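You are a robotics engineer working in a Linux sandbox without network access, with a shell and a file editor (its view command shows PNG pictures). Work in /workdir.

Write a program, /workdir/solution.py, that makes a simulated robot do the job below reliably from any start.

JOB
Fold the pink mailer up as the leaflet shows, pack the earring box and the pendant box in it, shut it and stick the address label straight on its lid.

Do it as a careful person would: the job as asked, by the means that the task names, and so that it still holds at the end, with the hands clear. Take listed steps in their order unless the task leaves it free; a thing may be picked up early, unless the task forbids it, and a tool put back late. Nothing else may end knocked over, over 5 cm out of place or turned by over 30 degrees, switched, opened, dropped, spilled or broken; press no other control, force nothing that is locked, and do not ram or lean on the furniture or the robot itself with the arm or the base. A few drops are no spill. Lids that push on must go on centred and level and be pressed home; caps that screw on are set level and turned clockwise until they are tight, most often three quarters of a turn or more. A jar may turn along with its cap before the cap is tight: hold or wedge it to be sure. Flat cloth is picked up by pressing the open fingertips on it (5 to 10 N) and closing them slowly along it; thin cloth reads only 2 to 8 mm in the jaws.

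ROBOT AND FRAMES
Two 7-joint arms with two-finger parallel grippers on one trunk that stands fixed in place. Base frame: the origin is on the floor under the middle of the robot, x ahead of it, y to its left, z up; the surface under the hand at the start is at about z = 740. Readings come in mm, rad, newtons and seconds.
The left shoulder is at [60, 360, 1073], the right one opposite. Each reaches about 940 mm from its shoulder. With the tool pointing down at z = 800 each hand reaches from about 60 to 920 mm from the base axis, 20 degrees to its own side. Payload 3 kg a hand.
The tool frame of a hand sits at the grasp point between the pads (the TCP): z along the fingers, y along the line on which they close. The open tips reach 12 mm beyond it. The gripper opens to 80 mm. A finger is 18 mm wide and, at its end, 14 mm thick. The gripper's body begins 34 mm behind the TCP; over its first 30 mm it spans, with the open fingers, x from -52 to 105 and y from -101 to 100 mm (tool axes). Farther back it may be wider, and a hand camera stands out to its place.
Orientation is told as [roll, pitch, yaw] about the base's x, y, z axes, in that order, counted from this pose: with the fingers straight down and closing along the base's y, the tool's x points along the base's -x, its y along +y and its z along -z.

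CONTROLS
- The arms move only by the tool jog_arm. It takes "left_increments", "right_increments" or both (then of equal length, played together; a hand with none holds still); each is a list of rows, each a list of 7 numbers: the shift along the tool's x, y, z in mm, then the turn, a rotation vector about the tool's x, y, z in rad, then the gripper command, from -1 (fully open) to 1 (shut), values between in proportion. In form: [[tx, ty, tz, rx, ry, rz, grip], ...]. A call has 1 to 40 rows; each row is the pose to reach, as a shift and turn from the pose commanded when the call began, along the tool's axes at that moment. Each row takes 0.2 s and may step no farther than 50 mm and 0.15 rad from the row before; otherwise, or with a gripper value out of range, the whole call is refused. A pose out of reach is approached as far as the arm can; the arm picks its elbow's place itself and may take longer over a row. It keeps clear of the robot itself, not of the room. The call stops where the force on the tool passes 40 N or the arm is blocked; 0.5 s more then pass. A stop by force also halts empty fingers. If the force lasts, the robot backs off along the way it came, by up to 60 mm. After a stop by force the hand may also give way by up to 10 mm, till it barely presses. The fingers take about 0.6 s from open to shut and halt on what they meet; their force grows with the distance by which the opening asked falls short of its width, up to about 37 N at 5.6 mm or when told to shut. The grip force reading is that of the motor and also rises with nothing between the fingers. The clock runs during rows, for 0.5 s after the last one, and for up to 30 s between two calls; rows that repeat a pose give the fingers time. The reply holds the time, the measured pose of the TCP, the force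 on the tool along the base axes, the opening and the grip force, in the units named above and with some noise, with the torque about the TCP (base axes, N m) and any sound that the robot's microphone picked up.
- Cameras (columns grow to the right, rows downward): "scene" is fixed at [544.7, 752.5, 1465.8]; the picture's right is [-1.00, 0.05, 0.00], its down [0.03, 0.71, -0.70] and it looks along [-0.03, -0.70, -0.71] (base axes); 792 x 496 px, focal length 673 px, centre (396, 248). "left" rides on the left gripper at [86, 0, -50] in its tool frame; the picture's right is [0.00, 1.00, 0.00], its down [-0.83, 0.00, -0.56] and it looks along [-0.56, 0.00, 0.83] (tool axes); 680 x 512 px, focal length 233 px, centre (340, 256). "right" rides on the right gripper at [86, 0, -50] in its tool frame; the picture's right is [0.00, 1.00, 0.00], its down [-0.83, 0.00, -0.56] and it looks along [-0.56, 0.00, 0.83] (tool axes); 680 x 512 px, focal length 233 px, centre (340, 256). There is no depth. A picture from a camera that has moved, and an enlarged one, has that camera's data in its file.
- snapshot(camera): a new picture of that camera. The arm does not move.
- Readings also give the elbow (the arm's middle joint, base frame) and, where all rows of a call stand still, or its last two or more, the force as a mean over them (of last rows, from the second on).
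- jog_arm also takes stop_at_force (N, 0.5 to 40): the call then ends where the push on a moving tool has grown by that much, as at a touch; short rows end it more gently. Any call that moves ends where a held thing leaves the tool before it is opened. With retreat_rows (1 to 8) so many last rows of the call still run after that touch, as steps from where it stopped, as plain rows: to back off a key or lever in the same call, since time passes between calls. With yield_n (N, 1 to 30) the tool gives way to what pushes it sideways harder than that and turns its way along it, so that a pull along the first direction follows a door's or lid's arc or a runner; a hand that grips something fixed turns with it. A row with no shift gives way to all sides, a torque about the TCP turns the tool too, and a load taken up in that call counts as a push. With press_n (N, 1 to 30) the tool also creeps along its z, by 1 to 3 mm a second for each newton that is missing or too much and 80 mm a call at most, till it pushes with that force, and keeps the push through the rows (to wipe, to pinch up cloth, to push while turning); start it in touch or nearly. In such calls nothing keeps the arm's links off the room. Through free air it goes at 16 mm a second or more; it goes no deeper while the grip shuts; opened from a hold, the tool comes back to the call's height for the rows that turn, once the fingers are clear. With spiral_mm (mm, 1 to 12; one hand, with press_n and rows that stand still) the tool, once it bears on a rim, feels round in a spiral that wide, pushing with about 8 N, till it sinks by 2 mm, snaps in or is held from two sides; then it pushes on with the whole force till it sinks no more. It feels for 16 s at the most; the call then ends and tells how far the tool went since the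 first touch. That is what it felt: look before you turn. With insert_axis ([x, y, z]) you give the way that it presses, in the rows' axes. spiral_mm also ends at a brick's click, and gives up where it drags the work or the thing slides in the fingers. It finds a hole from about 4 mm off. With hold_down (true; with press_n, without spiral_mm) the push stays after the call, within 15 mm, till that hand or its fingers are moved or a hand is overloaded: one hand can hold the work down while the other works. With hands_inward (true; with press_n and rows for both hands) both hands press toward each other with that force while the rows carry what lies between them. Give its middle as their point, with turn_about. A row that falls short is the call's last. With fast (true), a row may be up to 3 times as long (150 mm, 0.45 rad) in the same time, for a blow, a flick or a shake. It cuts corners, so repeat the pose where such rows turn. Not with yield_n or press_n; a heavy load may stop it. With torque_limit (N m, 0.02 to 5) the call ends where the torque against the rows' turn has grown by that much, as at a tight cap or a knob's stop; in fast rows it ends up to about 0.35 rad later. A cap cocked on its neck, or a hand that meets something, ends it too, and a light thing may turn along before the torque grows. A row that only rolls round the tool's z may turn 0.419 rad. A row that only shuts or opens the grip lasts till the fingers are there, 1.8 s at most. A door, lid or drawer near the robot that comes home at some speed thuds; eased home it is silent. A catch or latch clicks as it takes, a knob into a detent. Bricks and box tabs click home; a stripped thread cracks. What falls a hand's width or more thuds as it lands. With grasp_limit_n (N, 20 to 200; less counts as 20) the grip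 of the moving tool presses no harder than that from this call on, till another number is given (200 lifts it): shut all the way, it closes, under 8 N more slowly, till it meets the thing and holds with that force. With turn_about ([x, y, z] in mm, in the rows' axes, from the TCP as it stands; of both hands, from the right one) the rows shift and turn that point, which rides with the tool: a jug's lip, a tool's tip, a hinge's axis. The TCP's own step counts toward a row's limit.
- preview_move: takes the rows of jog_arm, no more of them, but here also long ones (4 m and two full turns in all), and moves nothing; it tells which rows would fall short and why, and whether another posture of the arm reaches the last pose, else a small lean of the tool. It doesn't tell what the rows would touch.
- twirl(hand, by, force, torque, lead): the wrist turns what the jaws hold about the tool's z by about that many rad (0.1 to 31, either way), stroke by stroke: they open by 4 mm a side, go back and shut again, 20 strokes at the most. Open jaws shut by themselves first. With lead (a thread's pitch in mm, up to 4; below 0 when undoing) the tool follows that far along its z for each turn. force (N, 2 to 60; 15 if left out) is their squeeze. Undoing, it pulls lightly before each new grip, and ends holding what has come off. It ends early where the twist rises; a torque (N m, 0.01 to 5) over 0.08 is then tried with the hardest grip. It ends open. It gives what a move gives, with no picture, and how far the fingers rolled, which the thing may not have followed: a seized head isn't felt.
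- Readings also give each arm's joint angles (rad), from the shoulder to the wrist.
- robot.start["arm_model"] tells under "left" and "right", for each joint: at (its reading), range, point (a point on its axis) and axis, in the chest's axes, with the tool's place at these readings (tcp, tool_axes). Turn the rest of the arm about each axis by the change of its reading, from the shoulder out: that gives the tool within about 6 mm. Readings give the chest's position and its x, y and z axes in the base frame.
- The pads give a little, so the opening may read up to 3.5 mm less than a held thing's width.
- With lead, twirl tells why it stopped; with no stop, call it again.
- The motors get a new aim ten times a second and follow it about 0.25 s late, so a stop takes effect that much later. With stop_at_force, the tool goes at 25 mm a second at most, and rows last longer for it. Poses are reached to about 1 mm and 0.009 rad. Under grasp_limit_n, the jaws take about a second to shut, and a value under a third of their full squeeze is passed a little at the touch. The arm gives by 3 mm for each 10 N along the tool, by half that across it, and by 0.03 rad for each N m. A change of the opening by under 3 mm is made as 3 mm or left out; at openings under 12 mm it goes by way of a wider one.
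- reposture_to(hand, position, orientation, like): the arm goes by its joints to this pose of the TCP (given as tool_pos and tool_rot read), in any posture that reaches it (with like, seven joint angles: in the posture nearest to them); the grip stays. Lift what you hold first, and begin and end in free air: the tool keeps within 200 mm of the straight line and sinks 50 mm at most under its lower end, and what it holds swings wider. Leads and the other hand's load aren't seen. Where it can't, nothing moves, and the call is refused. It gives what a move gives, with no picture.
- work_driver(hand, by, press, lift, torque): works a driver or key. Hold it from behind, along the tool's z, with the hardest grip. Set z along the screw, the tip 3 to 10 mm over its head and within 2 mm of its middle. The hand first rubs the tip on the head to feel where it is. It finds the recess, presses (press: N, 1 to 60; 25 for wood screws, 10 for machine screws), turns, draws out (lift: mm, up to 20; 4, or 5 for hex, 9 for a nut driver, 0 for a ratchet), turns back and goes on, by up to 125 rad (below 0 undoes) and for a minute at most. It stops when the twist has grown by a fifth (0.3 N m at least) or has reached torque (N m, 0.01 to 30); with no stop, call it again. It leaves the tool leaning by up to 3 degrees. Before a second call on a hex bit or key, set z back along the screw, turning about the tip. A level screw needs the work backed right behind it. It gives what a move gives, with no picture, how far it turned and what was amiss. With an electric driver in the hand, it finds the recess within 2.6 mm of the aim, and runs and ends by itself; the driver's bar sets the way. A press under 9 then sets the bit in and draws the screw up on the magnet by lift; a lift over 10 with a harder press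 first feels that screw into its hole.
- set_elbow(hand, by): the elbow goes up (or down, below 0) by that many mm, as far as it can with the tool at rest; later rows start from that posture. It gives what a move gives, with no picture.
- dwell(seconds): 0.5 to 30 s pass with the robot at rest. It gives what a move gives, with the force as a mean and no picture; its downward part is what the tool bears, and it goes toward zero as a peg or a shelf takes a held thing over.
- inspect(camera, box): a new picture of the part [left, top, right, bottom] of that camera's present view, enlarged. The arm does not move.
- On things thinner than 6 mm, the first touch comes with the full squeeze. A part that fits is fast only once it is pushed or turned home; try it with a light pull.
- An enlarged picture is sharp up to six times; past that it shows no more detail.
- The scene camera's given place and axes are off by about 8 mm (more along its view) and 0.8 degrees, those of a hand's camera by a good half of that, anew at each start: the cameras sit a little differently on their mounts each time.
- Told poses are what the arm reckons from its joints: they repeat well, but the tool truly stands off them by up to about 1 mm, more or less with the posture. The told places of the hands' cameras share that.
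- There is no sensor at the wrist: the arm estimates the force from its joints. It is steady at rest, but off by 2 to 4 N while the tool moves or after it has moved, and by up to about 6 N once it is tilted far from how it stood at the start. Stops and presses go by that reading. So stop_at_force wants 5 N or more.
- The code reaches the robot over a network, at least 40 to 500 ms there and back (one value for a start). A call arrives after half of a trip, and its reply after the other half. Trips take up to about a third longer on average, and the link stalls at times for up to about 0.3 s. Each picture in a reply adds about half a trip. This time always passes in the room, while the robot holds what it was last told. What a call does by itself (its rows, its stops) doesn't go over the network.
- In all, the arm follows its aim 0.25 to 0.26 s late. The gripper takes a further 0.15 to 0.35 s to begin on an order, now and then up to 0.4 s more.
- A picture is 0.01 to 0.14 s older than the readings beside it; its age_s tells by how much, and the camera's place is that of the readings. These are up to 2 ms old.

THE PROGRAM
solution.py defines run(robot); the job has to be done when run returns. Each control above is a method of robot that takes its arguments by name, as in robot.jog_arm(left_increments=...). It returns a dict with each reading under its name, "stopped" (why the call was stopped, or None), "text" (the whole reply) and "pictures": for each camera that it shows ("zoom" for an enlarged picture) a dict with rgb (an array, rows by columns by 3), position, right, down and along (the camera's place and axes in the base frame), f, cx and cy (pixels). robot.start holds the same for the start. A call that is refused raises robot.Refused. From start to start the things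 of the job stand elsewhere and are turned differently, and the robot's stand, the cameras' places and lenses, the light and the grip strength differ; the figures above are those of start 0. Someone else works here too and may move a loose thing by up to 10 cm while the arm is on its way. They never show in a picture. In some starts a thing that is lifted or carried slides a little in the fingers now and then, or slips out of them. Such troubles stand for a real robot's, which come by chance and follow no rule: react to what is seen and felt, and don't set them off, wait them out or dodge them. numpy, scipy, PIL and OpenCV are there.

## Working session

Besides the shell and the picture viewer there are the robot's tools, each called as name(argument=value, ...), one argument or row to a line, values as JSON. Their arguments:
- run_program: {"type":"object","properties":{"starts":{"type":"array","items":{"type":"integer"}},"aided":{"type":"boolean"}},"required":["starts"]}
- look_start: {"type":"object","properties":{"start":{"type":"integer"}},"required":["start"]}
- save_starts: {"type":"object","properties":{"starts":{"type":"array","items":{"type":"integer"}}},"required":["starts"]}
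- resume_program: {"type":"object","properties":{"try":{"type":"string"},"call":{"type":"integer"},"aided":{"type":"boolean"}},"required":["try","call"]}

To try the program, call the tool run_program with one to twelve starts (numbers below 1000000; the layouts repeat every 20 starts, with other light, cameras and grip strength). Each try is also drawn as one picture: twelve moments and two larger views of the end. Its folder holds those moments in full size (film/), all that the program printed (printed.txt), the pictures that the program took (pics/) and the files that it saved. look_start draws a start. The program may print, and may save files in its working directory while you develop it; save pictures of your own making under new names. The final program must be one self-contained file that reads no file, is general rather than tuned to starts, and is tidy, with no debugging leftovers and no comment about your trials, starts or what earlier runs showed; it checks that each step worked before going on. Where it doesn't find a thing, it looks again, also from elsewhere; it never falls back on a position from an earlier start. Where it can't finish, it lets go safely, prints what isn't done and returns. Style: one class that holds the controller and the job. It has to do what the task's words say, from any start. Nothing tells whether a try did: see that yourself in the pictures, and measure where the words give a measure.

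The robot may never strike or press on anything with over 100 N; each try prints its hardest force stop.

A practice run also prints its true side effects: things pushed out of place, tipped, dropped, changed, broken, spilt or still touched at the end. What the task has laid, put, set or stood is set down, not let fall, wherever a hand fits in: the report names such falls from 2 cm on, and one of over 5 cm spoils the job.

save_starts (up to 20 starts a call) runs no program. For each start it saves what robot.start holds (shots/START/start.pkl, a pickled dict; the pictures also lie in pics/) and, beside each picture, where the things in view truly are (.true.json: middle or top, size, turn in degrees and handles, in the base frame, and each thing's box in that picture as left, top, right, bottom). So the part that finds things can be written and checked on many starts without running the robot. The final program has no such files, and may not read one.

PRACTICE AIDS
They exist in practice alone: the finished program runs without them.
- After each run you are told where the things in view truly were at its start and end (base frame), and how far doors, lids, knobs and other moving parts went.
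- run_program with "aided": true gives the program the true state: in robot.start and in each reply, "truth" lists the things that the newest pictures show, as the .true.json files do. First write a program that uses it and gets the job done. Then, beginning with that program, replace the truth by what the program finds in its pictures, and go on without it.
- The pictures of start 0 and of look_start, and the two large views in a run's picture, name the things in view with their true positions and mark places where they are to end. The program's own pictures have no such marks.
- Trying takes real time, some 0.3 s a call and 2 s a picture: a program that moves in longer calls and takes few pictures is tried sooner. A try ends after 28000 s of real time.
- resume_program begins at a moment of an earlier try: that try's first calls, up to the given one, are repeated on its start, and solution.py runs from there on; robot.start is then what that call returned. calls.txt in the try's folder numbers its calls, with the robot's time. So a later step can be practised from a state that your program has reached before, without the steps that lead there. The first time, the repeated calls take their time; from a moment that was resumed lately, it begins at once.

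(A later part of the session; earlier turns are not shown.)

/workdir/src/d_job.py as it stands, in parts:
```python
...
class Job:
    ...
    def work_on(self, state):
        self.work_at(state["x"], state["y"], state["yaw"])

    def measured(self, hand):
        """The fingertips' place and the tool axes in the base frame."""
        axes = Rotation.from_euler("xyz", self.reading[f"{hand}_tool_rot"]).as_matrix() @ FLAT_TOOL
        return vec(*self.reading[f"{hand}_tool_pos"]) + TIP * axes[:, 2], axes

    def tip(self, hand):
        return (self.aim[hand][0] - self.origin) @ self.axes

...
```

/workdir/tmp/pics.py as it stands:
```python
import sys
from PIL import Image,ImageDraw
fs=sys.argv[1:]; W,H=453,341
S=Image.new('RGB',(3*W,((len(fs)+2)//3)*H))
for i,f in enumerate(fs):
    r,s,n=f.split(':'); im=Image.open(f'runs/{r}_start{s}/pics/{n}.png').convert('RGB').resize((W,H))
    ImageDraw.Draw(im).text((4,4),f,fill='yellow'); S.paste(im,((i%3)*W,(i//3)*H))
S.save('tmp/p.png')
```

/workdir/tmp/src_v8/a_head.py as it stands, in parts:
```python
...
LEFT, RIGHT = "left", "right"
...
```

```bash
cd /workdir && sed -n 470,720p src/d_job.py
```

```text
            self.look(hand, {part(side, "wall top"): 22, part(side, "inner wall"): 5})
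        if self.curl(side) < 17:
            raise Trouble(f"the {hand} inner wall stays flat")

    def roll_wall(self, side, keys, v, pitch):
        hand = HAND[side]
        tip, axes, gap = roll_pose(side, *keys[0], v, pitch, out=8)
        self.follow(hand, [(tip + 70 * Z, axes, gap), (tip, axes)])
        self.follow(hand, [roll_pose(side, *keys[0], v, pitch)], step=2)
        self.follow(hand, roll_path(side, keys, v, pitch))

    def crease_left_wall(self):
        """Roll the left wall once while the back wall still lies flat, so that it stays hooked over."""
        self.go(RIGHT, (116, 26, 130), DOWN, gap=80)
        self.go(LEFT, (-200, 0, 130), DOWN, gap=0)
        self.look(LEFT)
        self.hold_down(RIGHT, 116, 26, 4, 4.5)
        self.curl_wall(-1)
        self.roll_wall(-1, ROLL, -12, 6)
        self.wait(6)
        self.follow(LEFT, roll_path(-1, ROLL[:2:-1], -12, 6))
        self.rise(LEFT, 135)
        self.rise(RIGHT)
        self.go(LEFT, (-170, 15, 140), DOWN)
        self.look(LEFT, {"left outer wall": 50, "left wall top": 55, "left inner wall": 25})
        self.require("left outer wall", 38)

    def push_wall(self, side):
        """Push a wall that is already hooked over upright, and bring its inner wall down between the fingers."""
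        hand, now = HAND[side], min(50, self.angle(part(side, "outer wall")))
        tip, axes, gap = wall_push(side, now, 54, 80, 24, out=10)
        self.follow(hand, [(tip + (side * 20, 0, 70), axes, gap), (tip + (side * 3, 0, 10), axes)])
        self.go(hand, tip, step=4)
        keys = [(54, 80, 24), (54, 52, 24), (46, 48, 19), (36, 44, 10), (30, 34, 4), (25, 28, 0)]
        self.follow(hand, [wall_push(side, a, *keys[0]) for a in span(now - 2, 90, 3)])
        self.follow(hand, [wall_push(side, 90, *key) for first, last in zip(keys, keys[1:])
                           for key in np.linspace(first, last, 6)[1:]])

    def squeeze_wall(self, side, v):
        """Squeeze a rolled wall low down till its tabs are over their slots, and press them in with the palm.

        Leaning the hand outward lifts an inner wall whose edge is wedged on the floor.
        """
        hand = HAND[side]
        for lean in (0, 4, 8, 12):
            self.go(hand, (side * 72, v, 22), DOWN, gap=28, step=2)
            self.follow(hand, [(vec(side * (85 - gap / 2), v, 22), turn(Y, side * lean * (28 - gap) / 18) @ DOWN, gap)
                               for gap in span(25, 10, 3)])
            self.grip(hand, 0)
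            self.wait(1 + lean / 2)
            self.go(hand, (side * 80, v, 21), DOWN, step=1)
            self.press(hand, (side * 80, v, 15))
            self.grip(hand, 26)
            self.press(hand, (side * 80, v, 10))
            if self.clicks:
                self.rise(hand, 150)
                self.mailer.update({part(side, name): 90 for name in WALL_PARTS})
                return
        raise Trouble("the tabs do not click")

    def take_back_ear(self, grip):
        """Pinch the right back ear; returns the back wall's angle to the table and the ear's to the wall."""
        self.go(LEFT, (-240, 30, 160))
        self.go(RIGHT, (130, 110, 135), DOWN, gap=30)
        self.look(RIGHT)
        wall, ear = max(0, self.angle("back wall") + self.angle("base")), self.angle("right back ear")
        self.follow(RIGHT, [back_ear_pinch(grip, wall, ear, 60)])
        self.follow(RIGHT, [back_ear_pinch(grip, wall, ear)], step=12)
        self.pinch(RIGHT)
        return wall, ear

    def crease_back_wall(self):
        """Give the back wall's crease a first bend; the lid's weight then tips the base up."""
        wall, ear = self.take_back_ear(EAR_TIP)
        self.follow(RIGHT, [back_ear_pinch(EAR_TIP, a, ear) for a in span(wall, 60, 2)])
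        self.wait(5)
        self.follow(RIGHT, [back_ear_pinch(EAR_TIP, a, ear) for a in span(60, 2, 4)])
        self.grip(RIGHT, 30)
        self.follow(RIGHT, [back_ear_pinch(EAR_TIP, 2, ear, 70)], step=15)
        self.go(RIGHT, (130, 70, 150), DOWN)
        self.look(RIGHT, {"base": -25, "back wall": 25})
        self.require("back wall", 15)

    def lock_left_wall(self):
        """Raise the back wall by its right ear, and hold it while the left wall is rolled over both ears."""
        wall, ear = self.take_back_ear(EAR_TOP)
        free = max(wall, min(50, self.angle("back wall")))
        self.haul(RIGHT, [back_ear_pinch(EAR_TOP, a, ear) for a in np.linspace(wall, free, 20)], self.RAISE_PLACE)
        self.follow(RIGHT, [back_ear_pinch(EAR_TOP, a, np.interp(a, [40, 75], [ear, 48])) for a in span(free, 90, 2.5)])
        self.mailer.pop("base", None)
        self.go(LEFT, (-170, -10, 140), gap=80)
        self.look(LEFT, {"back wall": 90, "right back ear": 48})
        self.require("back wall", 80)
        self.push_wall(-1)
        self.squeeze_wall(-1, -8)
        self.grip(RIGHT, 30)
        self.follow(RIGHT, [back_ear_pinch(EAR_TOP, 90, 48, 60)], step=10)

    def hold_left_wall(self):
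        if self.gap[LEFT] == 0:
            return
        self.park(-1)
        self.go(LEFT, (-150, -30, 130), DOWN)
        self.look(LEFT)
        self.go(LEFT, (-79.7, -38, 100), turn(X, 15) @ DOWN, gap=30)
        self.go(LEFT, (-79.7, -46, 68))
        self.go(LEFT, (-79.7, -38, 38), step=8)
        self.pinch(LEFT, 9.5)
        self.go(LEFT, (-79.7, -38, 35.5), step=1)

    def carry(self, place, roll=0):
        """Slide the mailer to a place by its left wall, and keep hold of that."""
        self.hold_left_wall()
        axes = turn(X, 15) @ DOWN
        if self.way_to(place) > 8:
            self.haul(LEFT, [(vec(-79.7, -38, 38), axes)] * int(self.way_to(place) / 5 + 2), place)
        self.go(LEFT, (-79.7, -38, 35.5), turn(Y, roll) @ axes, step=1)

    def refold_back_ear(self):
        self.go(RIGHT, (190, -20, 150), DOWN, gap=80)
        self.look(RIGHT, {"right back ear": 65})
        self.carry(self.ROLL_PLACE, roll=1)
        self.go(RIGHT, (190, -20, 150), DOWN)
        self.look(RIGHT)
        now = self.angle("right back ear")
        tip, axes, gap = back_ear_push(now, 6)
        self.follow(RIGHT, [(tip + (25, -20, 50), axes, gap), (tip + (20, 0, 0), axes)])
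        self.go(RIGHT, tip, step=5)
        self.follow(RIGHT, [back_ear_push(a) for a in span(now + 5, 145, 5)])
        self.wait(6)
        self.follow(RIGHT, [back_ear_push(a) for a in span(145, 65, 10)])
        self.shift(RIGHT, vec(30, -10, 60))
        self.go(RIGHT, (190, -20, 150), DOWN)
        self.look(RIGHT, {"right back ear": 86})
        self.require("right back ear", 78)

    def lock_right_wall(self):
        self.carry(self.ROLL_PLACE, roll=1)
        self.go(RIGHT, (200, 0, 130), DOWN, gap=0)
        self.look(RIGHT, {part(1, name): self.angle(part(1, name)) for name in WALL_PARTS if self.failures})
        if self.angle("right outer wall") < 25:
            self.curl_wall(1)
            self.roll_wall(1, [(0, 28, 50), *ROLL[1:]], -5, 0)
        else:
            self.push_wall(1)
        self.squeeze_wall(1, -5)
        self.mailer.update({part(side, name): 90 for side in HAND for name in ("front ear", "back ear")})

    def set_square(self):
        self.go(RIGHT, (280, -40, 200), DOWN)
        self.carry(self.PACK_PLACE)
        self.grip(LEFT, 30)
        self.rise(LEFT, 130)
        self.go(LEFT, (-120, -70, 130), DOWN, gap=80)
        self.look(LEFT, {"front wall": 90, "back wall": 90, "lid": 0})

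    # ---- packing

    def pick(self, box, state, v, z, lift=88):
        """Lift a jewellery box by its long sides, with the fingertips so far behind its middle and up."""
        self.go(LEFT, (0, v, z + 21), step=8)
        self.go(LEFT, (0, v, z), step=3)
        self.grip(LEFT, 0, grasp_limit_n=20)
        self.taken_from[LEFT] = state, self.tip(LEFT), DOWN
        self.require_held(box)
        self.shift(LEFT, 12 * Z, step=4)
        self.go(LEFT, (0, v, lift), step=20)
        self.require_held(box)

    def require_held(self, box):
        if abs(self.reading["left_finger_gap"] - box["width"]) > 5:
            if self.reading["left_finger_gap"] < 10:
                del self.taken_from[LEFT]
            raise Trouble(f"the {box['name']} is not between the fingers")

    def pick_off_board(self, box):
        state = self.close_in(LEFT, box, BOARD_HEIGHT + BOX_LID_HEIGHT,
                              [(520, 320, 200), (620, 300, 260), (450, 400, 260)],
                              [[(vec(0, -6, 110), DOWN, box["width"] + 24)], [(vec(0, -6, 55), None)]], z=5)
        floor = BOARD_HEIGHT if state["z"] - TABLE - BOX_LID_HEIGHT > BOARD_HEIGHT / 2 else 0
        self.pick(box, state, -6, floor + 7)

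    def find_fallen(self, box):
        """Look down from several sides for a box that got away; returns the part that shows, and its state.

        A box that fell on a wall of the tray may lie near it with its cream underside up.
        """
        self.work_on(self.mailer)
        self.rise(LEFT, 250)
        views = []
        for u, v, yaw in ((-250, -20, 0), (0, -30, 0), (70, 0, -90), (-70, 30, 60)):
            self.go(LEFT, (u - 20 * self.failures, v, 250), turn(Z, yaw) @ DOWN, gap=80, step=45)
            views.append(self.view(LEFT))
        underside = slab(box["name"], "cream", box["width"], box["length"], 6)
        for shown, around, reach in ((box, (-130, 0, 0), 340), (underside, (0, -30, 0), 110)):
            state = locate_fallen(views, shown, self.origin + self.axes @ around, reach)
            if state:
                return shown, state
        raise Trouble(f"the {box['name']} is not found")

    def pick_fallen(self, box, state, v, z, lift=88):
        self.work_on(state)
        self.follow(LEFT, [(vec(0, v, 250), DOWN, box["width"] + 20), (vec(0, v, z + 60), DOWN)])
        self.pick(box, state, v, z, lift)

    def lay_flat(self, box, state):
        """Stand a leaning box on its low end before the tray, and lay it down by letting it turn in the fingers."""
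        high, pitch, half = np.sign(state["base"]), abs(state["base"]), box["length"] / 2
        self.pick_fallen(box, state, high * 12 * cos(pitch), state["z"] - TABLE + 12 * sin(pitch) - 9, lift=130)
        self.work_on(self.mailer)
        pads = [(half + 12) * heading(a) + BOX_LID_HEIGHT * heading(a + 90) for a in span(pitch, 10, 3)]
        arc = [(vec(0, high * (along - half) - 115, up - 9), DOWN) for along, up in pads]
        self.follow(LEFT, [(vec(*arc[0][0][:2], z), DOWN) for z in (130, arc[0][0][2] + 15)], step=20)
        self.require_held(box)
        self.follow(LEFT, arc, step=3)
        self.grip(LEFT, box["width"] + 20, grasp_limit_n=200)
        del self.taken_from[LEFT]

    def put_in(self, box, u):
        """Bring the held box over the front wall and set it down so far right of the tray's middle."""
        ahead = -self.taken_from[LEFT][1][1]
        self.work_on(self.mailer)
        legs = [[(u, -100), (u, -2 - ahead)]]
        if self.tip(LEFT)[0] < -150:
            legs = [[(-190, -60)], [(-150, -100), *legs[0]]]
        for leg in legs:
            self.follow(LEFT, [(vec(*hover, 88), DOWN) for hover in leg], step=20)
            self.require_held(box)
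            self.look(LEFT)
        held = self.find(LEFT, box, self.state_at(self.tip(LEFT) + (0, ahead, 5)), 20, z=5, base=10, roll=10)
        self.require_held(box)
        if held is not None:
            ahead = (self.local(held) - self.tip(LEFT))[1]
        v = min(1, 2 - ahead)
        self.go(LEFT, (u, v, 84), DOWN, step=10)
        self.go(LEFT, (u, v, 35), step=8)
        self.go(LEFT, (u, v, 22), step=2)
        self.grip(LEFT, box["width"] + 3, grasp_limit_n=200)
        del self.taken_from[LEFT]
        self.go(LEFT, (u, v, 80), step=15)

    def seen_packed(self, box, u):
        """The box's state if it shows where it was put, else None."""
        self.go(LEFT, (u, -10, 110), DOWN, gap=80)
        state, _, share = fit([self.view(LEFT)], box, self.state_at((u, 2, 3 + BOX_LID_HEIGHT)), dict(x=9, y=9, yaw=9))
        return state if share > 0.6 else None

    def fetch_fallen(self, box, u):
        """Pack a box from wherever it has come to lie; returns its state in the tray."""
        self.park(1)
        for _ in range(4):
```

```bash
cd /workdir && cat src/c_poses.py; cat src/dev.py; cat mk2; cat lv
```

```text
# ---------------------------------------------------------------- hand poses on the mailer

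CORNER = vec(83, 1.5)           # an outer wall's hinge, as (distance from the middle, height)
SIDE_VIEW = turn(Y, -20) @ tool(-Z, -X)     # the left camera looks across the tray from its left


def sink(axes):
    """How far a tilted fingertip reaches below its middle."""
    return 8.5 * abs(axes[2, 0])


def finger_face(hinge, outward, camera, lean, gap=0):
    """Poses that put a shut finger's back, or an open hand's outer pad, so far out from a hinge and up."""
    tilt = turn(np.cross(outward, Z), lean)
    middle = hinge + tilt @ outward * (-gap / 2 if gap else 13)
    return lambda out, up: (middle + outward * out + Z * up, tilt @ tool(-Z, camera), gap)


def flap_arc(reach, bite, angle):
    """Where a finger's face carries a flap at this angle, the edge lying bite above the fingertip."""
    point = reach * heading(angle) - (0, bite) if angle < 90 else (reach - bite) * heading(angle)
    return point + 1.5 * heading(angle - 90) + (0, 1.5)


def ear_axes(side, end, wall, ear):
    """The foot of an ear's hinge, the way up the hinge and the way along the ear; end is -1 at the front."""
    up, inward = vec(0, end * cos(wall), sin(wall)), vec(0, -end * sin(wall), cos(wall))
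    return vec(side * 80, end * 54.4, 1.5), up, side * X * cos(ear) + inward * sin(ear)


def front_ear_pinch(side, wall, ear, out=0):
    foot, up, along = ear_axes(side, -1, wall, ear)
    return foot + up * (39 + out) + along * 40, tool(-up, along)


EAR_TIP, EAR_TOP = (9, 39, 50), (39, 35, 38)    # grips on a back ear: way up its hinge, way along it, slant


def back_ear_pinch(grip, wall, ear, out=0):
    """The pinch that cranks the back wall up by its right ear; above the crease it bears down to anchor that."""
    height, reach, slant = grip
    foot, up, along = ear_axes(1, 1, wall, ear)
    away = up * cos(slant) + along * sin(slant)
    bear = np.clip((wall + np.degrees(np.arctan2(reach + 5, height + 5)) - 70) / 4, 0, 2)
    return foot + up * height + along * reach + away * out - bear * Z, tool(-away, along)


def back_ear_push(ear, out=0):
    """The open hand's inner finger against the right ear of the standing back wall."""
    foot, up, along = ear_axes(1, 1, 90, ear)
    axes, normal = turn(X, 20) @ DOWN, vec(sin(ear), cos(ear), 0)
    clear = 1.5 + out + 9 * abs(axes[:, 0] @ normal) + 7 * abs(axes[:, 1] @ normal)
    return foot + up * 38 + along * 40 + normal * clear + 47 * X, axes, 80


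ROLL = [(0, 28, 70), (20, 35, 70), (45, 45, 70), (70, 55, 70), (90, 65, 70),
        (90, 90, 70), (90, 110, 60), (90, 130, 45), (90, 150, 30)]      # outer wall, curl, opening


def roll_pose(side, wall, curl, gap, v, pitch, out=0):
    """The inner pad carries the inner wall's edge, with the outer wall and the curl at these angles."""
    joint = CORNER + 61 * heading(wall) + 6.7 * heading(wall + curl / 2)
    angle, axes = wall + curl, turn(X, pitch) @ DOWN
    if angle < 90:
        pad = joint + 59.5 * heading(angle) + (14, -12)
    elif angle < 180:
        pad = joint + 47.5 * heading(angle) + (14, 0)
    else:
        pad = joint + 33.5 * heading(angle)
    s, z = pad + 1.5 * heading(angle - 90) + (gap / 2 + out, sink(axes) * (angle > 90))
    return vec(side * s, v, z), axes, gap


def roll_path(side, keys, v, pitch):
    """Roll poses through keys of (outer wall, curl, opening)."""
    poses = []
    for first, last in zip(keys, keys[1:]):
        wall, curl, gap = np.abs(vec(*last) - first)
        count = int(np.ceil(max(2 * wall + curl, gap) / 7))
        poses += [roll_pose(side, *key, v, pitch) for key in np.linspace(first, last, count + 1)[1:]]
    return poses


def wall_push(side, wall, height, gap, lean, out=0):
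    """The outer pad on an outer wall, so far up from its hinge, with the hand leaning outward."""
    pad = CORNER + height * heading(wall)
    if wall < 90 - lean:
        pad += 8 * heading(wall) - 8 * heading(90 - lean)
    s, z = pad + 1.5 * heading(wall - 90) - heading(-lean) * gap / 2 + (out, 0)
    return vec(side * s, -10, z), turn(Y, side * lean) @ turn(X, 6) @ DOWN, gap


def flap_push(hinge, flat, angle, reach, axes):
    """Shut fingertips on the outside of a flap of the upright lid, which folds toward the front."""
    along, normal = flat * cos(angle) - Y * sin(angle), flat * sin(angle) + Y * cos(angle)
    clear = 1.5 + 9 * abs(axes[:, 0] @ normal) + 14 * abs(axes[:, 1] @ normal)
    return hinge + along * reach + normal * clear, axes, 0


def wing_push(side, angle):
    tilt, swing = np.interp(angle, [0, 90, 160], [55, 47, 26]), np.interp(angle, [0, 160], [-15, 25])
    away = vec(side * cos(swing) * cos(tilt), -sin(swing) * cos(tilt), sin(tilt))
    return flap_push(vec(side * 73, 55, 122), side * X, angle, 36, tool(-away, -Z))


def tuck_push(angle):
    reach = np.interp(angle, [90, 130], [36, 44])
    return flap_push(vec(35, 55, 168), Z, angle, reach, turn(Y, 8) @ tool(-Z, X))


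def lid_corner_pinch(out=0):
    away = vec(-sin(55), 0, cos(55))
    return vec(-60, 55, 146) + away * out, tool(-away, -X)


def upright(angle):
    """The way that tips from straight up toward the front by an angle."""
    return vec(0, -sin(angle), cos(angle))


def tuck_pinch(angle, out=0):
    return vec(20, 55, 168) + upright(angle) * (36 + out), tool(-upright(angle), X)


def lid_straddle(lid, tuck, lean, on_lid=False):
    """The open hand over the lid's front crease: the front finger on the tuck flap, or the rear one on the lid.

    The hand stays wider till the rear fingertip has passed the crease.
    """
    gap, reach = np.interp(tuck, [93, 104], [54, 44]), 36
    crease, across = vec(0, 54.6, 63) + 105 * upright(lid), upright(lean + 90)
    if on_lid:
        tip = crease - reach * upright(lid) + 1.5 * upright(lid - 90) + across * gap / 2
    else:
        beyond = 14 * (lid + tuck - lean < 90)
        tip = (crease + 1.5 * upright(lid + tuck - 90) + (reach + beyond) * upright(lid + tuck)
               - across * (gap / 2 + beyond))
    return tip, tool(-upright(lean), X), gap


LABEL_TILT = turn(X, -40)       # the label's axes in the pinch, its held end up and to the front
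LABEL_AWAY = LABEL_TILT @ vec(-sin(50), -cos(50), 0)
LABEL_AXES = tool(-LABEL_AWAY, LABEL_TILT @ vec(cos(50), -sin(50), 0))
LABEL_HOLD = vec(8, 27, 0)      # the label's middle from the fingertips, in the label's axes


def label_pinch(tip, slip):
    """The pose that has a label that slipped in the pinch where a well held one would be with this fingertip."""
    back = LABEL_TILT @ turn(Z, -slip["yaw"])
    return (tip + LABEL_TILT @ LABEL_HOLD - back @ (LABEL_HOLD + vec(slip["x"], slip["y"], 0)),
            back @ LABEL_TILT.T @ LABEL_AXES)




# ================= dev wrapper (not part of the final program)
import pickle, sys, traceback, inspect as _insp
np.set_printoptions(suppress=True,precision=1,linewidth=250)
_LOG=open('log.txt','w')
def _p(*a): _LOG.write(' '.join(map(str,a))+'\n'); _LOG.flush()
_print=print
def print(*a): _p('PRINT',*a); _print(*a)
_ab=lambda k:''.join(w[0] for w in k.split())
_RG=[[-2.86,2.86],[-1.73,1.73],[-2.86,2.86],[0.1,3.04],[-2.86,2.86],[-0.576,3.12],[-3.65,2.08]]
class _Robot:
    def __init__(s,r): s.r=r; s.n=0; s.start=r.start; s.Refused=r.Refused; s.th={}; s.pic=None; s.fresh={}
    def __getattr__(s,k):
        def f(**kw):
            o=getattr(s.r,k)(**kw); s.n+=1
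            if o.get('stopped'): _p(' STOP',s.n,k,o['stopped'],'|',','.join(f'{f.function}:{f.lineno}' for f in _insp.stack(0)[3:7]))
            for l in o['text'].split('\n'):
                if 'heard' in l: _p(' HEARD',s.n,k,l)
            t=o.get('truth') or []
            if isinstance(t,dict): t=t['things']
            if k in('snapshot','inspect'): s.fresh={x['name']:x for x in t}; s.pic=list(o['pictures'].values())[0]
            s.th.update({x['name']:x for x in t})
            return o
        return f
class Dev(Job):
    KEEP=('aim','gap','mounts','backgrounds','mailer','doubt','clicks','origin','axes')
    def steps(s):
        S=Job.steps(s); return S[FIRST:LAST]
    def recover(s,c):
        _p('RECOVER',s.robot.n)
        for k in('left','right','scene'): s.robot.snapshot(camera=k)
        Job.recover(s,c)
    def attempt(s,name,step,arguments):
        i=[x[0] for x in Job.steps(s)].index(name)
        s.states[i]=(s.robot.n,pickle.dumps({k:v for k,v in s.__dict__.items() if k not in('robot','reading','states','track','seen','stage')}).hex()); pickle.dump(s.states,open('states.pkl','wb'))
        s.stage=i; _p(f'=== {i} {name} #{s.robot.n} t={s.reading["time_s"]:.0f}')
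        ok=Job.attempt(s,name,step,arguments); pickle.dump(s.track,open('track.pkl','wb'))
        if ok and i+1==LAST:
            s.states[i+1]=(s.robot.n,pickle.dumps({k:v for k,v in s.__dict__.items() if k not in('robot','reading','states','track','seen','stage')}).hex()); pickle.dump(s.states,open('states.pkl','wb'))
        if not ok:
            for c in('left','right','scene'): s.robot.snapshot(camera=c)
        return ok
    def line(s): return ','.join(f'{f.function}:{f.lineno}' for f in _insp.stack(0)[2:] if f.function not in('go','shift','grip','rise','follow','measure','look','view','find'))  .split(',attempt')[0].split(',run:')[0]
    def follow(s,hand,poses,step=30,**kw):
        a=s.aim[hand]; fr=(s.origin,s.axes)
        try: return Job.follow(s,hand,poses,step,**kw)
        finally:
            o=s.reading; g=LEFT if hand==RIGHT else RIGHT; f=lambda k:(vec(*o[k+'_force'])@s.axes).round().astype(int)
            s.track.append((s.stage,hand,a,[(s.origin+s.axes@p[0],None if p[1] is None else s.axes@p[1],*p[2:]) for p in poses],s.gap[hand],s.aim[g],s.gap[g],o[hand+'_joint angles'],fr))
            m=[min(q-a,c-q) for q,(a,c) in zip(o[hand+'_joint angles'],_RG)]
            _p(f" m#{s.robot.n} {s.line()} {hand[0]}{s.tip(hand)} e{s.give(hand)} a{np.degrees(Rotation.from_matrix(s.aim[hand][1].T@s.measured(hand)[1]).magnitude()):.1f} F{f(hand)} g{o[hand+'_finger_gap']:.1f} oF{f(g)} q{np.argmin(m)+1}:{min(m):.2f}",o['stopped'] or '',*[l for l in o['text'].split('\n') if 'heard' in l or 'short' in l])
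    def view(s,hand):
        v=Job.view(s,hand); v['n']=s.robot.n
        s.seen[s.robot.n]=dict(view={k:x for k,x in v.items() if k not in('log','free')},hands={h:(s.measured(h),s.reading[h+'_finger_gap']) for h in s.aim},truth=s.robot.fresh,mailer=dict(s.mailer),where=s.line())
        s.seen[s.robot.n]['jpg']=cv2.imencode('.png',s.robot.pic['rgb'])[1]
        pickle.dump(s.seen.pop(s.robot.n),open(f'view{s.robot.n:04d}.pkl','wb'))
        return v
    def measure(s,views,expected,*a,**k):
        st,d,sh=r=Job.measure(s,views,expected,*a,**k); T=s.robot.fresh; t=T.get('pink mailer')
        pickle.dump((expected,r),open(f'fit{s.robot.n:04d}.pkl','wb'))
        tr=lambda k:('%.0f'%T['pink mailer '+k]['now'] if 'pink mailer '+k in T else '?')
        _p(f" L#{s.robot.n} {s.line()} {views[-1]['camera'][0]} sh{sh:.2f} ({st['x']:.1f},{st['y']:.1f},{st['yaw']:.1f})±{max(d['x'],d['y']):.1f}",(f"err{vec(st['x'],st['y'],st['yaw'])-(*t['centre'][:2],t['yaw'])} tilt{t['tilt']}" if t else ''),
           *[f"{_ab(k)}{'*' if k in expected else ''}={st[k]:.0f}±{d.get(k,0):.0f}/{tr(k)}" for k in MAILER['panels'] if k in st and (k in expected or tr(k)!='?' and abs(st[k]-float(tr(k)))>3)])
        return r
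    def label_slip(s):
        r=Job.label_slip(s); _p(' SLIP',s.robot.n,{k:round(float(v),1) for k,v in r.items()}); return r
    def find(s,hand,thing,guess,reach,**k):
        st=Job.find(s,hand,thing,guess,reach,**k); t=s.robot.fresh.get(thing['name'].replace('label','address label'))
        _p(f" F#{s.robot.n} {s.line()} {thing['name']}",st and vec(st['x'],st['y'],st['yaw'],st['z']-740,st.get('base',0)),'err',st and t and vec(st['x'],st['y'],st['yaw'])-(*t['centre'][:2],t['yaw']))
        return st
def run(robot):
    r=_Robot(robot); j=Dev(r); j.states={}; j.track=[]; j.seen={}; j.stage=FIRST
    if RESUME: r.n=RESUME[0]; j.__dict__.update(pickle.loads(bytes.fromhex(RESUME[1])))
    try: exp(j) if 'exp' in globals() else j.run()
    except Exception: _p(traceback.format_exc())
    _p('mounts',j.mounts,'t=%.0f'%j.reading['time_s'])
def pv(s,hand,poses,gap=None):
    tip,axes=s.aim[hand]; rows=[]
    for t,a,*g in poses:
        t=s.origin+s.axes@t; a=axes if a is None else s.axes@a
        rows.append(np.r_[(t-TIP*a[:,2]-tip)@axes+TIP*Z,Rotation.from_matrix(axes.T@a).as_rotvec(),1-(g[0] if g else s.gap[hand])/40].tolist())
    return s.robot.preview_move(**{hand+'_increments':rows})['text']
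def probe(s,hand,tag=''):
    s.robot.snapshot(camera=hand); _p('PROBE',tag,*[f"{_ab(k[12:])}={v['now']:.0f}" for k,v in sorted(s.robot.fresh.items()) if 'now' in v and abs(v['now'])>1])

def mark(s,key):
    s.states[key]=(s.robot.n,pickle.dumps({k:v for k,v in s.__dict__.items() if k not in('robot','reading','states','track','seen','stage')}).hex()); pickle.dump(s.states,open('states.pkl','wb'))
def pr(s,tag='',side=1,cam=None):
    T={}
    for c in cam or (HAND[side],):
        s.robot.snapshot(camera=c); T.update(s.robot.fresh)
    t=T.get('pink mailer'); g=lambda k:('%.0f'%T['pink mailer '+k]['now'] if 'pink mailer '+k in T else '?'); h=HAND[side]
    _p('PROBE',tag,'o/t/i',*[g(part(side,k)) for k in WALL_PARTS],t and ('tilt',t['tilt'],'off',s.local(dict(zip('xyz',t['centre']))).round(1).tolist(),float(round(t['yaw']-s.mailer['yaw'],1))),'ff',s.reading[h+'_finger_force'])

def pl(s,tag='',cam=LEFT):
    s.robot.snapshot(camera=cam); T=s.robot.fresh; t=T.get('pink mailer'); g=lambda k:('%.0f'%T['pink mailer '+k]['now'] if 'pink mailer '+k in T else '?')
    _p('PROBE',tag,'bw/lid/tuck',g('back wall'),g('lid'),g('tuck flap'),'wings',g('left lid wing'),g('right lid wing'),t and ('tilt',t['tilt'],'off',s.local(dict(zip('xyz',t['centre']))).round(1).tolist(),float(round(t['yaw']-s.mailer['yaw'],1))),'F',(vec(*s.reading['right_force'])@s.axes).round(),'ff',s.reading['right_finger_force'])
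#!/usr/bin/env python3
"""./mk2 final | ./mk2 [LAST] | ./mk2 RUN_START FIRST [LAST]"""
import sys,pickle,glob
src=''.join(open(f).read() for f in sorted(glob.glob('src/[a-d]_*.py'))); a=sys.argv[1:]
X=''
if a[:1]==['x']: a=a[1:]; X=open('/tmp/x.py').read()
if a!=['final']:
    r,first,last=None,0,99
    if len(a)==1: last=int(a[0])
    elif a:
        run,st=a[0].split('_'); d=f'runs/{int(run):03d}_start{st}'; first=int(a[1]); r=pickle.load(open(d+'/states.pkl','rb'))[first]; print('resume',d[5:],'call',r[0])
        if len(a)>2: last=int(a[2])
    src+=f'\nRESUME={r!r}\nFIRST,LAST={first},{last}\n'+open('src/dev.py').read()+X
compile(src,'s','exec'); open('solution.py','w').write(src)
#!/bin/bash
# ./lv RUN_START [pattern] [width] : stage, look and trouble lines (or lines matching the pattern)
r=${1%_*}; s=${1#*_}; f=$(printf "/workdir/runs/%03d_start%s/log.txt" $((10#$r)) $s)
if [ -z "$2" ]; then grep -vE '^ m#|^PRINT Not done' $f; grep -E '^ m#.*(heard|short|stop|force)' $f | sed 's/hand out of reach, approached as far as the arm can//'; else grep -E "$2" $f; fi | sed -e 's/  */ /g' -e 's/\[ /[/g' | cut -c1-${3:-220}
```

```bash
cd /workdir && sed -n 215,319p runs/117_start4006/calls.txt | cut -c1-220; ls runs/117_start4006/pics | grep png | tr '\n' ' '
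```

```text
215 442.6 s jog_arm
216 443.8 s jog_arm
217 446.2 s jog_arm
218 448.1 s jog_arm
219 449.7 s dwell
220 450.5 s jog_arm
221 451.9 s jog_arm
222 454.3 s jog_arm
223 455.6 s jog_arm
224 457.1 s jog_arm
225 460.1 s jog_arm
226 461.9 s jog_arm
227 463.6 s jog_arm
228 467.1 s dwell
229 468.0 s jog_arm
230 469.4 s jog_arm
231 471.2 s jog_arm
232 472.6 s jog_arm
233 475.7 s jog_arm
234 478.1 s jog_arm
235 479.5 s jog_arm
236 485.1 s dwell
237 486.1 s jog_arm
238 487.5 s jog_arm
239 490.0 s jog_arm
240 491.4 s jog_arm
241 494.5 s jog_arm
242 496.3 s jog_arm
243 497.7 s jog_arm
244 505.3 s dwell
245 506.5 s jog_arm
246 507.9 s jog_arm
247 509.8 s jog_arm
248 511.2 s jog_arm
249 513.6 s jog_arm
250 515.3 s jog_arm
251 516.9 s jog_arm
252 517.9 s jog_arm
253 519.3 s jog_arm
254 520.9 s jog_arm
255 522.5 s jog_arm
256 523.5 s jog_arm
257 525.2 s jog_arm
258 526.8 s jog_arm
259 528.9 s reposture_to
260 529.9 s jog_arm
261 532.0 s jog_arm
262 533.8 s jog_arm
263 534.9 s dwell
264 535.0 s snapshot
265 536.2 s dwell
266 536.3 s snapshot
267 542.1 s jog_arm
268 543.5 s jog_arm
269 545.5 s jog_arm
270 547.1 s jog_arm
271 548.8 s jog_arm
272 550.4 s jog_arm
273 552.0 s jog_arm
274 553.0 s jog_arm
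275 553.8 s jog_arm
276 554.8 s jog_arm
277 555.6 s jog_arm
278 556.6 s jog_arm
279 557.8 s jog_arm
280 558.6 s jog_arm
281 560.3 s jog_arm
282 561.4 s dwell
283 561.5 s snapshot
284 562.6 s dwell
285 562.7 s snapshot
286 567.7 s jog_arm
287 569.4 s jog_arm
288 570.6 s jog_arm
289 572.2 s jog_arm
290 573.8 s jog_arm
291 575.4 s jog_arm
292 577.0 s jog_arm
293 578.0 s jog_arm
294 578.9 s jog_arm
295 579.9 s jog_arm
296 580.7 s jog_arm
297 581.7 s jog_arm
298 582.9 s jog_arm
299 583.7 s jog_arm
300 585.0 s jog_arm
301 586.1 s dwell
302 586.2 s snapshot
303 587.4 s dwell
304 587.5 s snapshot
305 592.3 s jog_arm
306 594.1 s jog_arm
307 595.3 s jog_arm
308 597.0 s jog_arm
309 598.6 s jog_arm
310 600.2 s jog_arm
311 601.8 s jog_arm
312 602.6 s jog_arm
313 603.4 s jog_arm
314 604.5 s jog_arm
315 605.3 s jog_arm
316 606.3 s jog_arm
317 607.4 s jog_arm
318 608.2 s jog_arm
319 609.6 s jog_arm
000_left.png 000_right.png 000_scene.png 007_left.png 010_left.png 014_left.png 018_left.png 023_right.png 026_right.png 031_right.png 035_right.png 041_right.png 050_right.png 058_right.png 080_left.png 087_right.png 105_right.png 111_right.png 131_right.png 140_left.png 157_left.png 163_left.png 183_left.png 191_left.png 204_left.png 218_left.png 223_right.png 235_right.png 239_right.png 248_left.png 305_left.png 307_right.png 325_left.png 327_right.png 345_left.png 347_right.png 
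```

```bash
cd /workdir && python3 tmp/pics.py 117:4006:248_left 117:4006:305_left 117:4006:307_right 117:4006:239_right && sed -n 195,216p runs/117_start4006/calls.txt | tr '\n' ';'; cat runs/117_start4001/printed.txt; cat runs/117_start4007/printed.txt; ./mk2 12
```

```text
195 399.7 s jog_arm;196 401.3 s jog_arm;197 403.4 s jog_arm;198 404.6 s dwell;199 404.7 s snapshot;200 406.6 s jog_arm;201 407.6 s jog_arm;202 408.7 s dwell;203 408.8 s snapshot;204 411.8 s jog_arm;205 413.4 s jog_arm;206 415.0 s jog_arm;207 419.7 s jog_arm;208 425.9 s jog_arm;209 427.2 s jog_arm;210 428.3 s dwell;211 428.4 s snapshot;212 431.1 s jog_arm;213 432.3 s jog_arm;214 436.5 s jog_arm;215 442.6 s jog_arm;216 443.8 s jog_arm;Could not lock the right wall: the tabs do not click
Could not lock the right wall: the tabs do not click
The mailer is folded, packed, shut and labelled.
Could not crease the left wall: the left inner wall stays flat
The mailer is folded, packed, shut and labelled.
```

View /workdir/tmp/p.png

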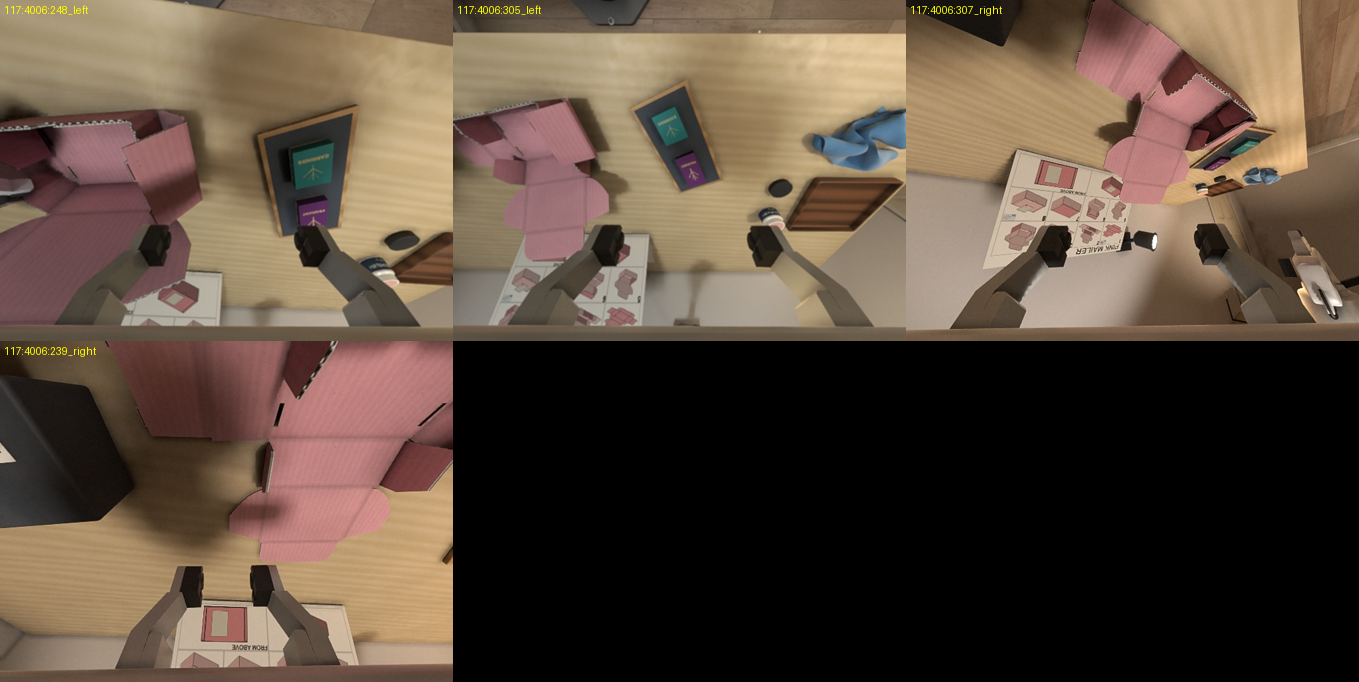

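run_program(
  starts=[4006,4001],
  aided=true,
)

```text
start 4006: the program ran to its end; ended at 570 s after 289 calls; force stops 0; side effects: order box left side is still touched; order box left inner is still touched; order box front is still touched; picture: runs/118_start4006/film.png
truly, at the start (base frame, mm): pink mailer middle [486.0, 5.0, 741.0], turned -65.0 degrees; earring box middle [491.0, 308.0, 760.0], turned -66.0 degrees; pink mailer inside top [490.0, 6.0, 743.0], turned -65.0 degrees; pendant box middle [591.0, 353.0, 760.0], turned -66.0 degrees; address label middle [487.0, -319.0, 815.0], turned -79.0 degrees; pink mailer right inner wall middle [562.0, -160.0, 741.0], turned to 0.0 degrees (shut 90.0, open 0.0); pink mailer right wall top middle [548.0, -130.0, 741.0], turned to 0.0 degrees (shut 90.0, open 0.0); label feeder middle [529.0, -311.0, 777.0], turned -79.0 degrees; pink mailer right outer wall middle [534.0, -99.0, 741.0], turned to -0.0 degrees (shut 90.0, open 0.0); order board middle [546.0, 332.0, 745.0], turned -66.0 degrees; pink mailer right front ear middle [454.0, -124.0, 741.0], turned to -0.0 degrees (shut 90.0, open 0.0); pink mailer right back ear middle [605.0, -55.0, 741.0], turned to 0.0 degrees (shut 90.0, open 0.0); pink mailer right lid wing middle [678.0, -11.0, 741.0], turned to 0.0 degrees (shut 90.0, open 0.0); pink mailer front wall middle [409.0, -31.0, 741.0], turned to 0.0 degrees (shut 90.0, open 0.0); pink mailer left lid wing middle [599.0, 160.0, 741.0], turned to 0.0 degrees (shut 90.0, open 0.0); pink mailer back wall middle [563.0, 40.0, 741.0], turned to -0.0 degrees (shut 90.0, open 0.0)
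truly, at the end (base frame, mm): pink mailer middle [458.0, 83.0, 742.0], turned -105.0 degrees; earring box middle [491.0, 308.0, 760.0], turned -66.0 degrees; pink mailer inside top [462.0, 82.0, 743.0], turned -105.0 degrees; pendant box middle [591.0, 353.0, 760.0], turned -66.0 degrees; address label middle [487.0, -319.0, 815.0], turned -79.0 degrees; pink mailer left front ear middle [449.0, 169.0, 771.0], turned to 89.8 degrees (shut 90.0, open 0.0); pink mailer left wall top middle [479.0, 160.0, 803.0], turned to 89.5 degrees (shut 90.0, open 0.0); pink mailer left inner wall middle [478.0, 157.0, 773.0], turned to 90.9 degrees (shut 90.0, open 0.0); pink mailer left outer wall middle [480.0, 164.0, 772.0], turned to 90.2 degrees (shut 90.0, open 0.0); pink mailer right lid wing middle [487.0, -22.0, 855.0], turned to 0.5 degrees (shut 90.0, open 0.0); pink mailer front wall middle [405.0, 97.0, 772.0], turned to 88.7 degrees (shut 90.0, open 0.0); pink mailer right wall top middle [437.0, 6.0, 803.0], turned to 88.9 degrees (shut 90.0, open 0.0); pink mailer tuck flap middle [512.0, 69.0, 934.0], turned to 0.0 degrees (shut 90.0, open 0.0); pink mailer lid middle [511.0, 69.0, 855.0], turned to -0.1 degrees (shut 90.0, open 0.0); pink mailer left lid wing middle [536.0, 160.0, 855.0], turned to 0.1 degrees (shut 90.0, open 0.0); pink mailer back wall middle [510.0, 69.0, 772.0], turned to 89.5 degrees (shut 90.0, open 0.0)
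truly, parts that move: pink mailer right inner wall turns from 90 (shut) to 0 (open) degrees: 0 at the start, 0 to 100.8 on the way, 90.4 at the end; pink mailer right wall top turns from 90 (shut) to 0 (open) degrees: 0 at the start, -0.2 to 99.1 on the way, 88.9 at the end; pink mailer right outer wall turns from 90 (shut) to 0 (open) degrees: -0 at the start, -0 to 90.4 on the way, 89.5 at the end; pink mailer right front ear turns from 90 (shut) to 0 (open) degrees: -0 at the start, -29 to 147.3 on the way, 89.5 at the end; pink mailer right back ear turns from 90 (shut) to 0 (open) degrees: 0 at the start, 0 to 144.2 on the way, 89.5 at the end; pink mailer right lid wing turns from 90 (shut) to 0 (open) degrees: 0 at the start, 0 to 0.5 on the way, 0.5 at the end; pink mailer front wall turns from 90 (shut) to 0 (open) degrees: 0 at the start, 0 to 147.3 on the way, 88.7 at the end; pink mailer left lid wing turns from 90 (shut) to 0 (open) degrees: 0 at the start, 0 to 0.1 on the way, 0.1 at the end
The mailer is folded, packed, shut and labelled.

start 4001: the program ran to its end; ended at 590 s after 296 calls; force stops 0; side effects: order box left side is still touched; order box left inner is still touched; order box front is still touched; picture: runs/118_start4001/film.png
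truly, at the start (base frame, mm): pink mailer middle [489.0, -33.0, 741.0], turned -53.0 degrees; earring box middle [480.0, 288.0, 760.0], turned -89.0 degrees; pink mailer inside top [492.0, -31.0, 743.0], turned -53.0 degrees; pendant box middle [590.0, 290.0, 760.0], turned -89.0 degrees; address label middle [519.0, -320.0, 815.0], turned -108.0 degrees; label feeder middle [560.0, -333.0, 777.0], turned -108.0 degrees; pink mailer right inner wall middle [597.0, -178.0, 741.0], turned to 0.0 degrees (shut 90.0, open 0.0); pink mailer right wall top middle [577.0, -152.0, 741.0], turned to 0.0 degrees (shut 90.0, open 0.0); order board middle [540.0, 289.0, 745.0], turned -89.0 degrees; pink mailer right outer wall middle [557.0, -125.0, 741.0], turned to -0.0 degrees (shut 90.0, open 0.0); pink mailer right front ear middle [484.0, -166.0, 741.0], turned to -0.0 degrees (shut 90.0, open 0.0); pink mailer right back ear middle [617.0, -67.0, 741.0], turned to 0.0 degrees (shut 90.0, open 0.0); pink mailer left lid wing middle [566.0, 143.0, 741.0], turned to 0.0 degrees (shut 90.0, open 0.0); pink mailer front wall middle [421.0, -84.0, 741.0], turned to 0.0 degrees (shut 90.0, open 0.0); pink mailer left back ear middle [493.0, 100.0, 741.0], turned to 0.0 degrees (shut 90.0, open 0.0); pink mailer right lid wing middle [679.0, -8.0, 741.0], turned to 0.0 degrees (shut 90.0, open 0.0)
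truly, at the end (base frame, mm): pink mailer middle [456.0, 80.0, 742.0], turned -105.0 degrees; earring box middle [480.0, 288.0, 760.0], turned -89.0 degrees; pink mailer inside top [460.0, 79.0, 743.0], turned -105.0 degrees; pendant box middle [590.0, 290.0, 760.0], turned -89.0 degrees; address label middle [519.0, -320.0, 815.0], turned -108.0 degrees; pink mailer left front ear middle [447.0, 166.0, 771.0], turned to 89.8 degrees (shut 90.0, open 0.0); pink mailer left wall top middle [477.0, 157.0, 803.0], turned to 89.8 degrees (shut 90.0, open 0.0); pink mailer left inner wall middle [476.0, 154.0, 773.0], turned to 90.6 degrees (shut 90.0, open 0.0); pink mailer left outer wall middle [478.0, 161.0, 772.0], turned to 90.2 degrees (shut 90.0, open 0.0); pink mailer right lid wing middle [485.0, -25.0, 855.0], turned to 0.3 degrees (shut 90.0, open 0.0); pink mailer front wall middle [403.0, 95.0, 772.0], turned to 88.6 degrees (shut 90.0, open 0.0); pink mailer right wall top middle [435.0, 3.0, 803.0], turned to 88.9 degrees (shut 90.0, open 0.0); pink mailer tuck flap middle [510.0, 66.0, 934.0], turned to 0.0 degrees (shut 90.0, open 0.0); pink mailer lid middle [509.0, 66.0, 855.0], turned to -0.2 degrees (shut 90.0, open 0.0); pink mailer left lid wing middle [534.0, 157.0, 855.0], turned to 0.2 degrees (shut 90.0, open 0.0); pink mailer back wall middle [509.0, 66.0, 772.0], turned to 89.5 degrees (shut 90.0, open 0.0)
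truly, parts that move: pink mailer right inner wall turns from 90 (shut) to 0 (open) degrees: 0 at the start, 0 to 108.4 on the way, 90.5 at the end; pink mailer right wall top turns from 90 (shut) to 0 (open) degrees: 0 at the start, -0.2 to 98.3 on the way, 88.9 at the end; pink mailer right outer wall turns from 90 (shut) to 0 (open) degrees: -0 at the start, -0 to 90.4 on the way, 89.8 at the end; pink mailer right front ear turns from 90 (shut) to 0 (open) degrees: -0 at the start, -33.5 to 146.4 on the way, 89.5 at the end; pink mailer right back ear turns from 90 (shut) to 0 (open) degrees: 0 at the start, 0 to 148.4 on the way, 89.5 at the end; pink mailer left lid wing turns from 90 (shut) to 0 (open) degrees: 0 at the start, 0 to 0.2 on the way, 0.2 at the end; pink mailer front wall turns from 90 (shut) to 0 (open) degrees: 0 at the start, 0 to 148.3 on the way, 88.6 at the end; pink mailer left back ear turns from 90 (shut) to 0 (open) degrees: 0 at the start, 0 to 150.2 on the way, 89.8 at the end
The mailer is folded, packed, shut and labelled.
```

```bash
cd /workdir && ./lv 118_4006 '.' 200 | awk '/=== 9/,/=== 10/' ; cat > /tmp/x.py <<'EOF'
def sync(s,n):
    s.robot.n=n
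    s.aim={h:s.measured(h) for h in s.aim}
def exp(s):
    sync(s,215); s.gap={LEFT:28,RIGHT:0}
    s.mailer.update(x=517,y=30,yaw=-80); s.mailer.pop('base',None); s.work_on(s.mailer)
    _p('tips',s.tip(LEFT),s.tip(RIGHT),s.reading['left_finger_gap'])
    pr(s,'after push',-1,(LEFT,RIGHT,'scene'))
    _p({k[12:]:round(v['now']) for k,v in s.robot.th.items() if 'now' in v})
    _p(s.robot.th['pink mailer'])
EOF
./mk2 x 118_4006 9
```

```text
=== 9 raise the back wall and lock the left wall #204 t=411
 m#205 take_back_ear:1135,lock_left_wall:1158 l[-240. 30. 160.] e[0.1 0. -0.6] a0.2 F[0 -2 -2] g69.4 oF[-1 -1 0] q4:0.30 
 m#206 take_back_ear:1136,lock_left_wall:1158 r[130. 110. 135.] e[0.2 -0.7 -0.1] a0.2 F[-3 0 0] g29.6 oF[-1 -1 -2] q4:0.82 
 L#208 take_back_ear:1137,lock_left_wall:1158 r sh0.90 (429.0,-3.5,-83.5)±0.2 err[-6. -1.5 0.5] tilt26 low=44±3/48 lwt=57±3/48 liw=24±3/32
 m#209 take_back_ear:1139,lock_left_wall:1158 r[89.9 140.7 72.8] e[-0.1 -0.5 0.2] a0.1 F[-1 0 0] g29.6 oF[0 -1 -1] q2:0.53 
 m#210 take_back_ear:1140,lock_left_wall:1158 r[84.8 93.4 36.2] e[0.4 0.1 -0.1] a0.2 F[-1 -1 1] g29.6 oF[1 -1 -2] q2:0.61 
 m#211 pinch:810,take_back_ear:1141,lock_left_wall:1158 r[84.8 93.4 36.2] e[0.4 -0.3 0.1] a0.2 F[-1 -1 1] g2.3 oF[1 -1 -2] q2:0.61 
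 m#212 haul:848,lock_left_wall:1160 r[57. 169.2 50.3] e[0.1 -0.1 -0.1] a0.1 F[-2 0 -1] g2.3 oF[1 -1 -2] q2:0.76 
 m#213 lock_left_wall:1161 r[103.4 28.4 38.5] e[0.4 -1. 2.7] a0.4 F[-1 1 4] g2.3 oF[2 -2 -1] q6:0.08 
 m#214 lock_left_wall:1163 l[-170. -10. 140.] e[-0.8 -0. 0. ] a0.3 F[-1 -2 1] g79.6 oF[-1 2 5] q4:0.47 
 L#216 lock_left_wall:1164 l sh0.88 (517.0,29.1,-80.8)±0.2 err[1. -1.9 -0.8] tilt1 bw*=88±0/89 lwt=55±2/48 liw=24±2/32 rbe*=57±4/47
 m#217 push_wall:1104,lock_left_wall:1166 l[-100.4 -10. 64. ] e[0.2 -0.3 -0.4] a0.1 F[0 -2 0] g79.6 oF[-1 2 4] q4:0.47 
 m#218 push_wall:1105,lock_left_wall:1166 l[-97.4 -10. 54. ] e[-0.3 -0.2 -0.1] a0.2 F[0 -1 0] g79.6 oF[-1 2 4] q6:0.45 
 m#219 push_wall:1107,lock_left_wall:1166 l[-48. -10. 71.8] e[-0.7 -0.2 -0.3] a0.1 F[-1 -3 0] g79.6 oF[-1 3 4] q6:0.52 
 m#220 push_wall:1108,lock_left_wall:1166 l[-70.5 -10. 26.5] e[-0.6 -0.5 -0. ] a0.4 F[1 1 2] g26.9 oF[0 1 4] q4:0.65 
 m#221 squeeze_wall:1118,lock_left_wall:1167 l[-72. -8. 22.] e[-0.1 -0.7 0.5] a0.2 F[2 -1 -1] g26.9 oF[0 1 4] q4:0.71 
 m#222 squeeze_wall:1119,lock_left_wall:1167 l[-80. -8. 22.] e[-0.4 0.3 0.3] a0.2 F[0 -1 2] g10.1 oF[-1 1 4] q4:0.69 
 m#223 squeeze_wall:1121,lock_left_wall:1167 l[-80. -8. 22.] e[-1. 0.1 -0.2] a0.4 F[0 1 -1] g9.4 oF[-1 2 4] q4:0.69 
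 m#225 squeeze_wall:1123,lock_left_wall:1167 l[-80. -8. 21.] e[-1. -0.4 0.3] a0.5 F[-2 1 1] g9.4 oF[-1 1 5] q4:0.69 
 m#226 press:817,squeeze_wall:1124,lock_left_wall:1167 l[-80. -8. 15.] e[-0.6 -0.2 5.7] a0.5 F[-5 -5 15] g9.4 oF[-1 2 4] q4:0.70 
 m#227 squeeze_wall:1125,lock_left_wall:1167 l[-80. -8. 15.] e[-0.7 -0.3 5.8] a0.3 F[0 -1 -1] g26.5 oF[-1 1 4] q4:0.69 
 HEARD 228 jog_arm heard: click, click
 m#228 press:817,squeeze_wall:1126,lock_left_wall:1167 l[-80. -8. 10.] e[0.5 0.1 7.6] a0.8 F[-4 -7 19] g26.5 oF[-1 2 3] q4:0.69 heard: click, click
 m#229 squeeze_wall:1128,lock_left_wall:1167 l[-80. -8. 18.] e[-0.7 -0.2 -0.1] a0.2 F[0 -2 1] g26.5 oF[0 1 4] q4:0.70 
 m#230 squeeze_wall:1128,lock_left_wall:1167 l[-80. -8. 150.] e[-0.8 -1. 0.5] a0.2 F[0 -2 -1] g26.5 oF[0 1 4] q4:0.65 
 m#231 lock_left_wall:1168 r[102.2 29.9 38.5] e[0.2 -1.2 2.2] a0.3 F[-2 3 0] g30.0 oF[0 -2 -1] q6:0.08 
 m#232 lock_left_wall:1169 r[128.1 0.9 85.8] e[-0.1 -0.3 -0.1] a0.4 F[0 2 0] g30.0 oF[1 -2 -1] q6:0.09 
=== 10 turn the right back ear in again #232 t=466
resume 118_start4006 call 204
```

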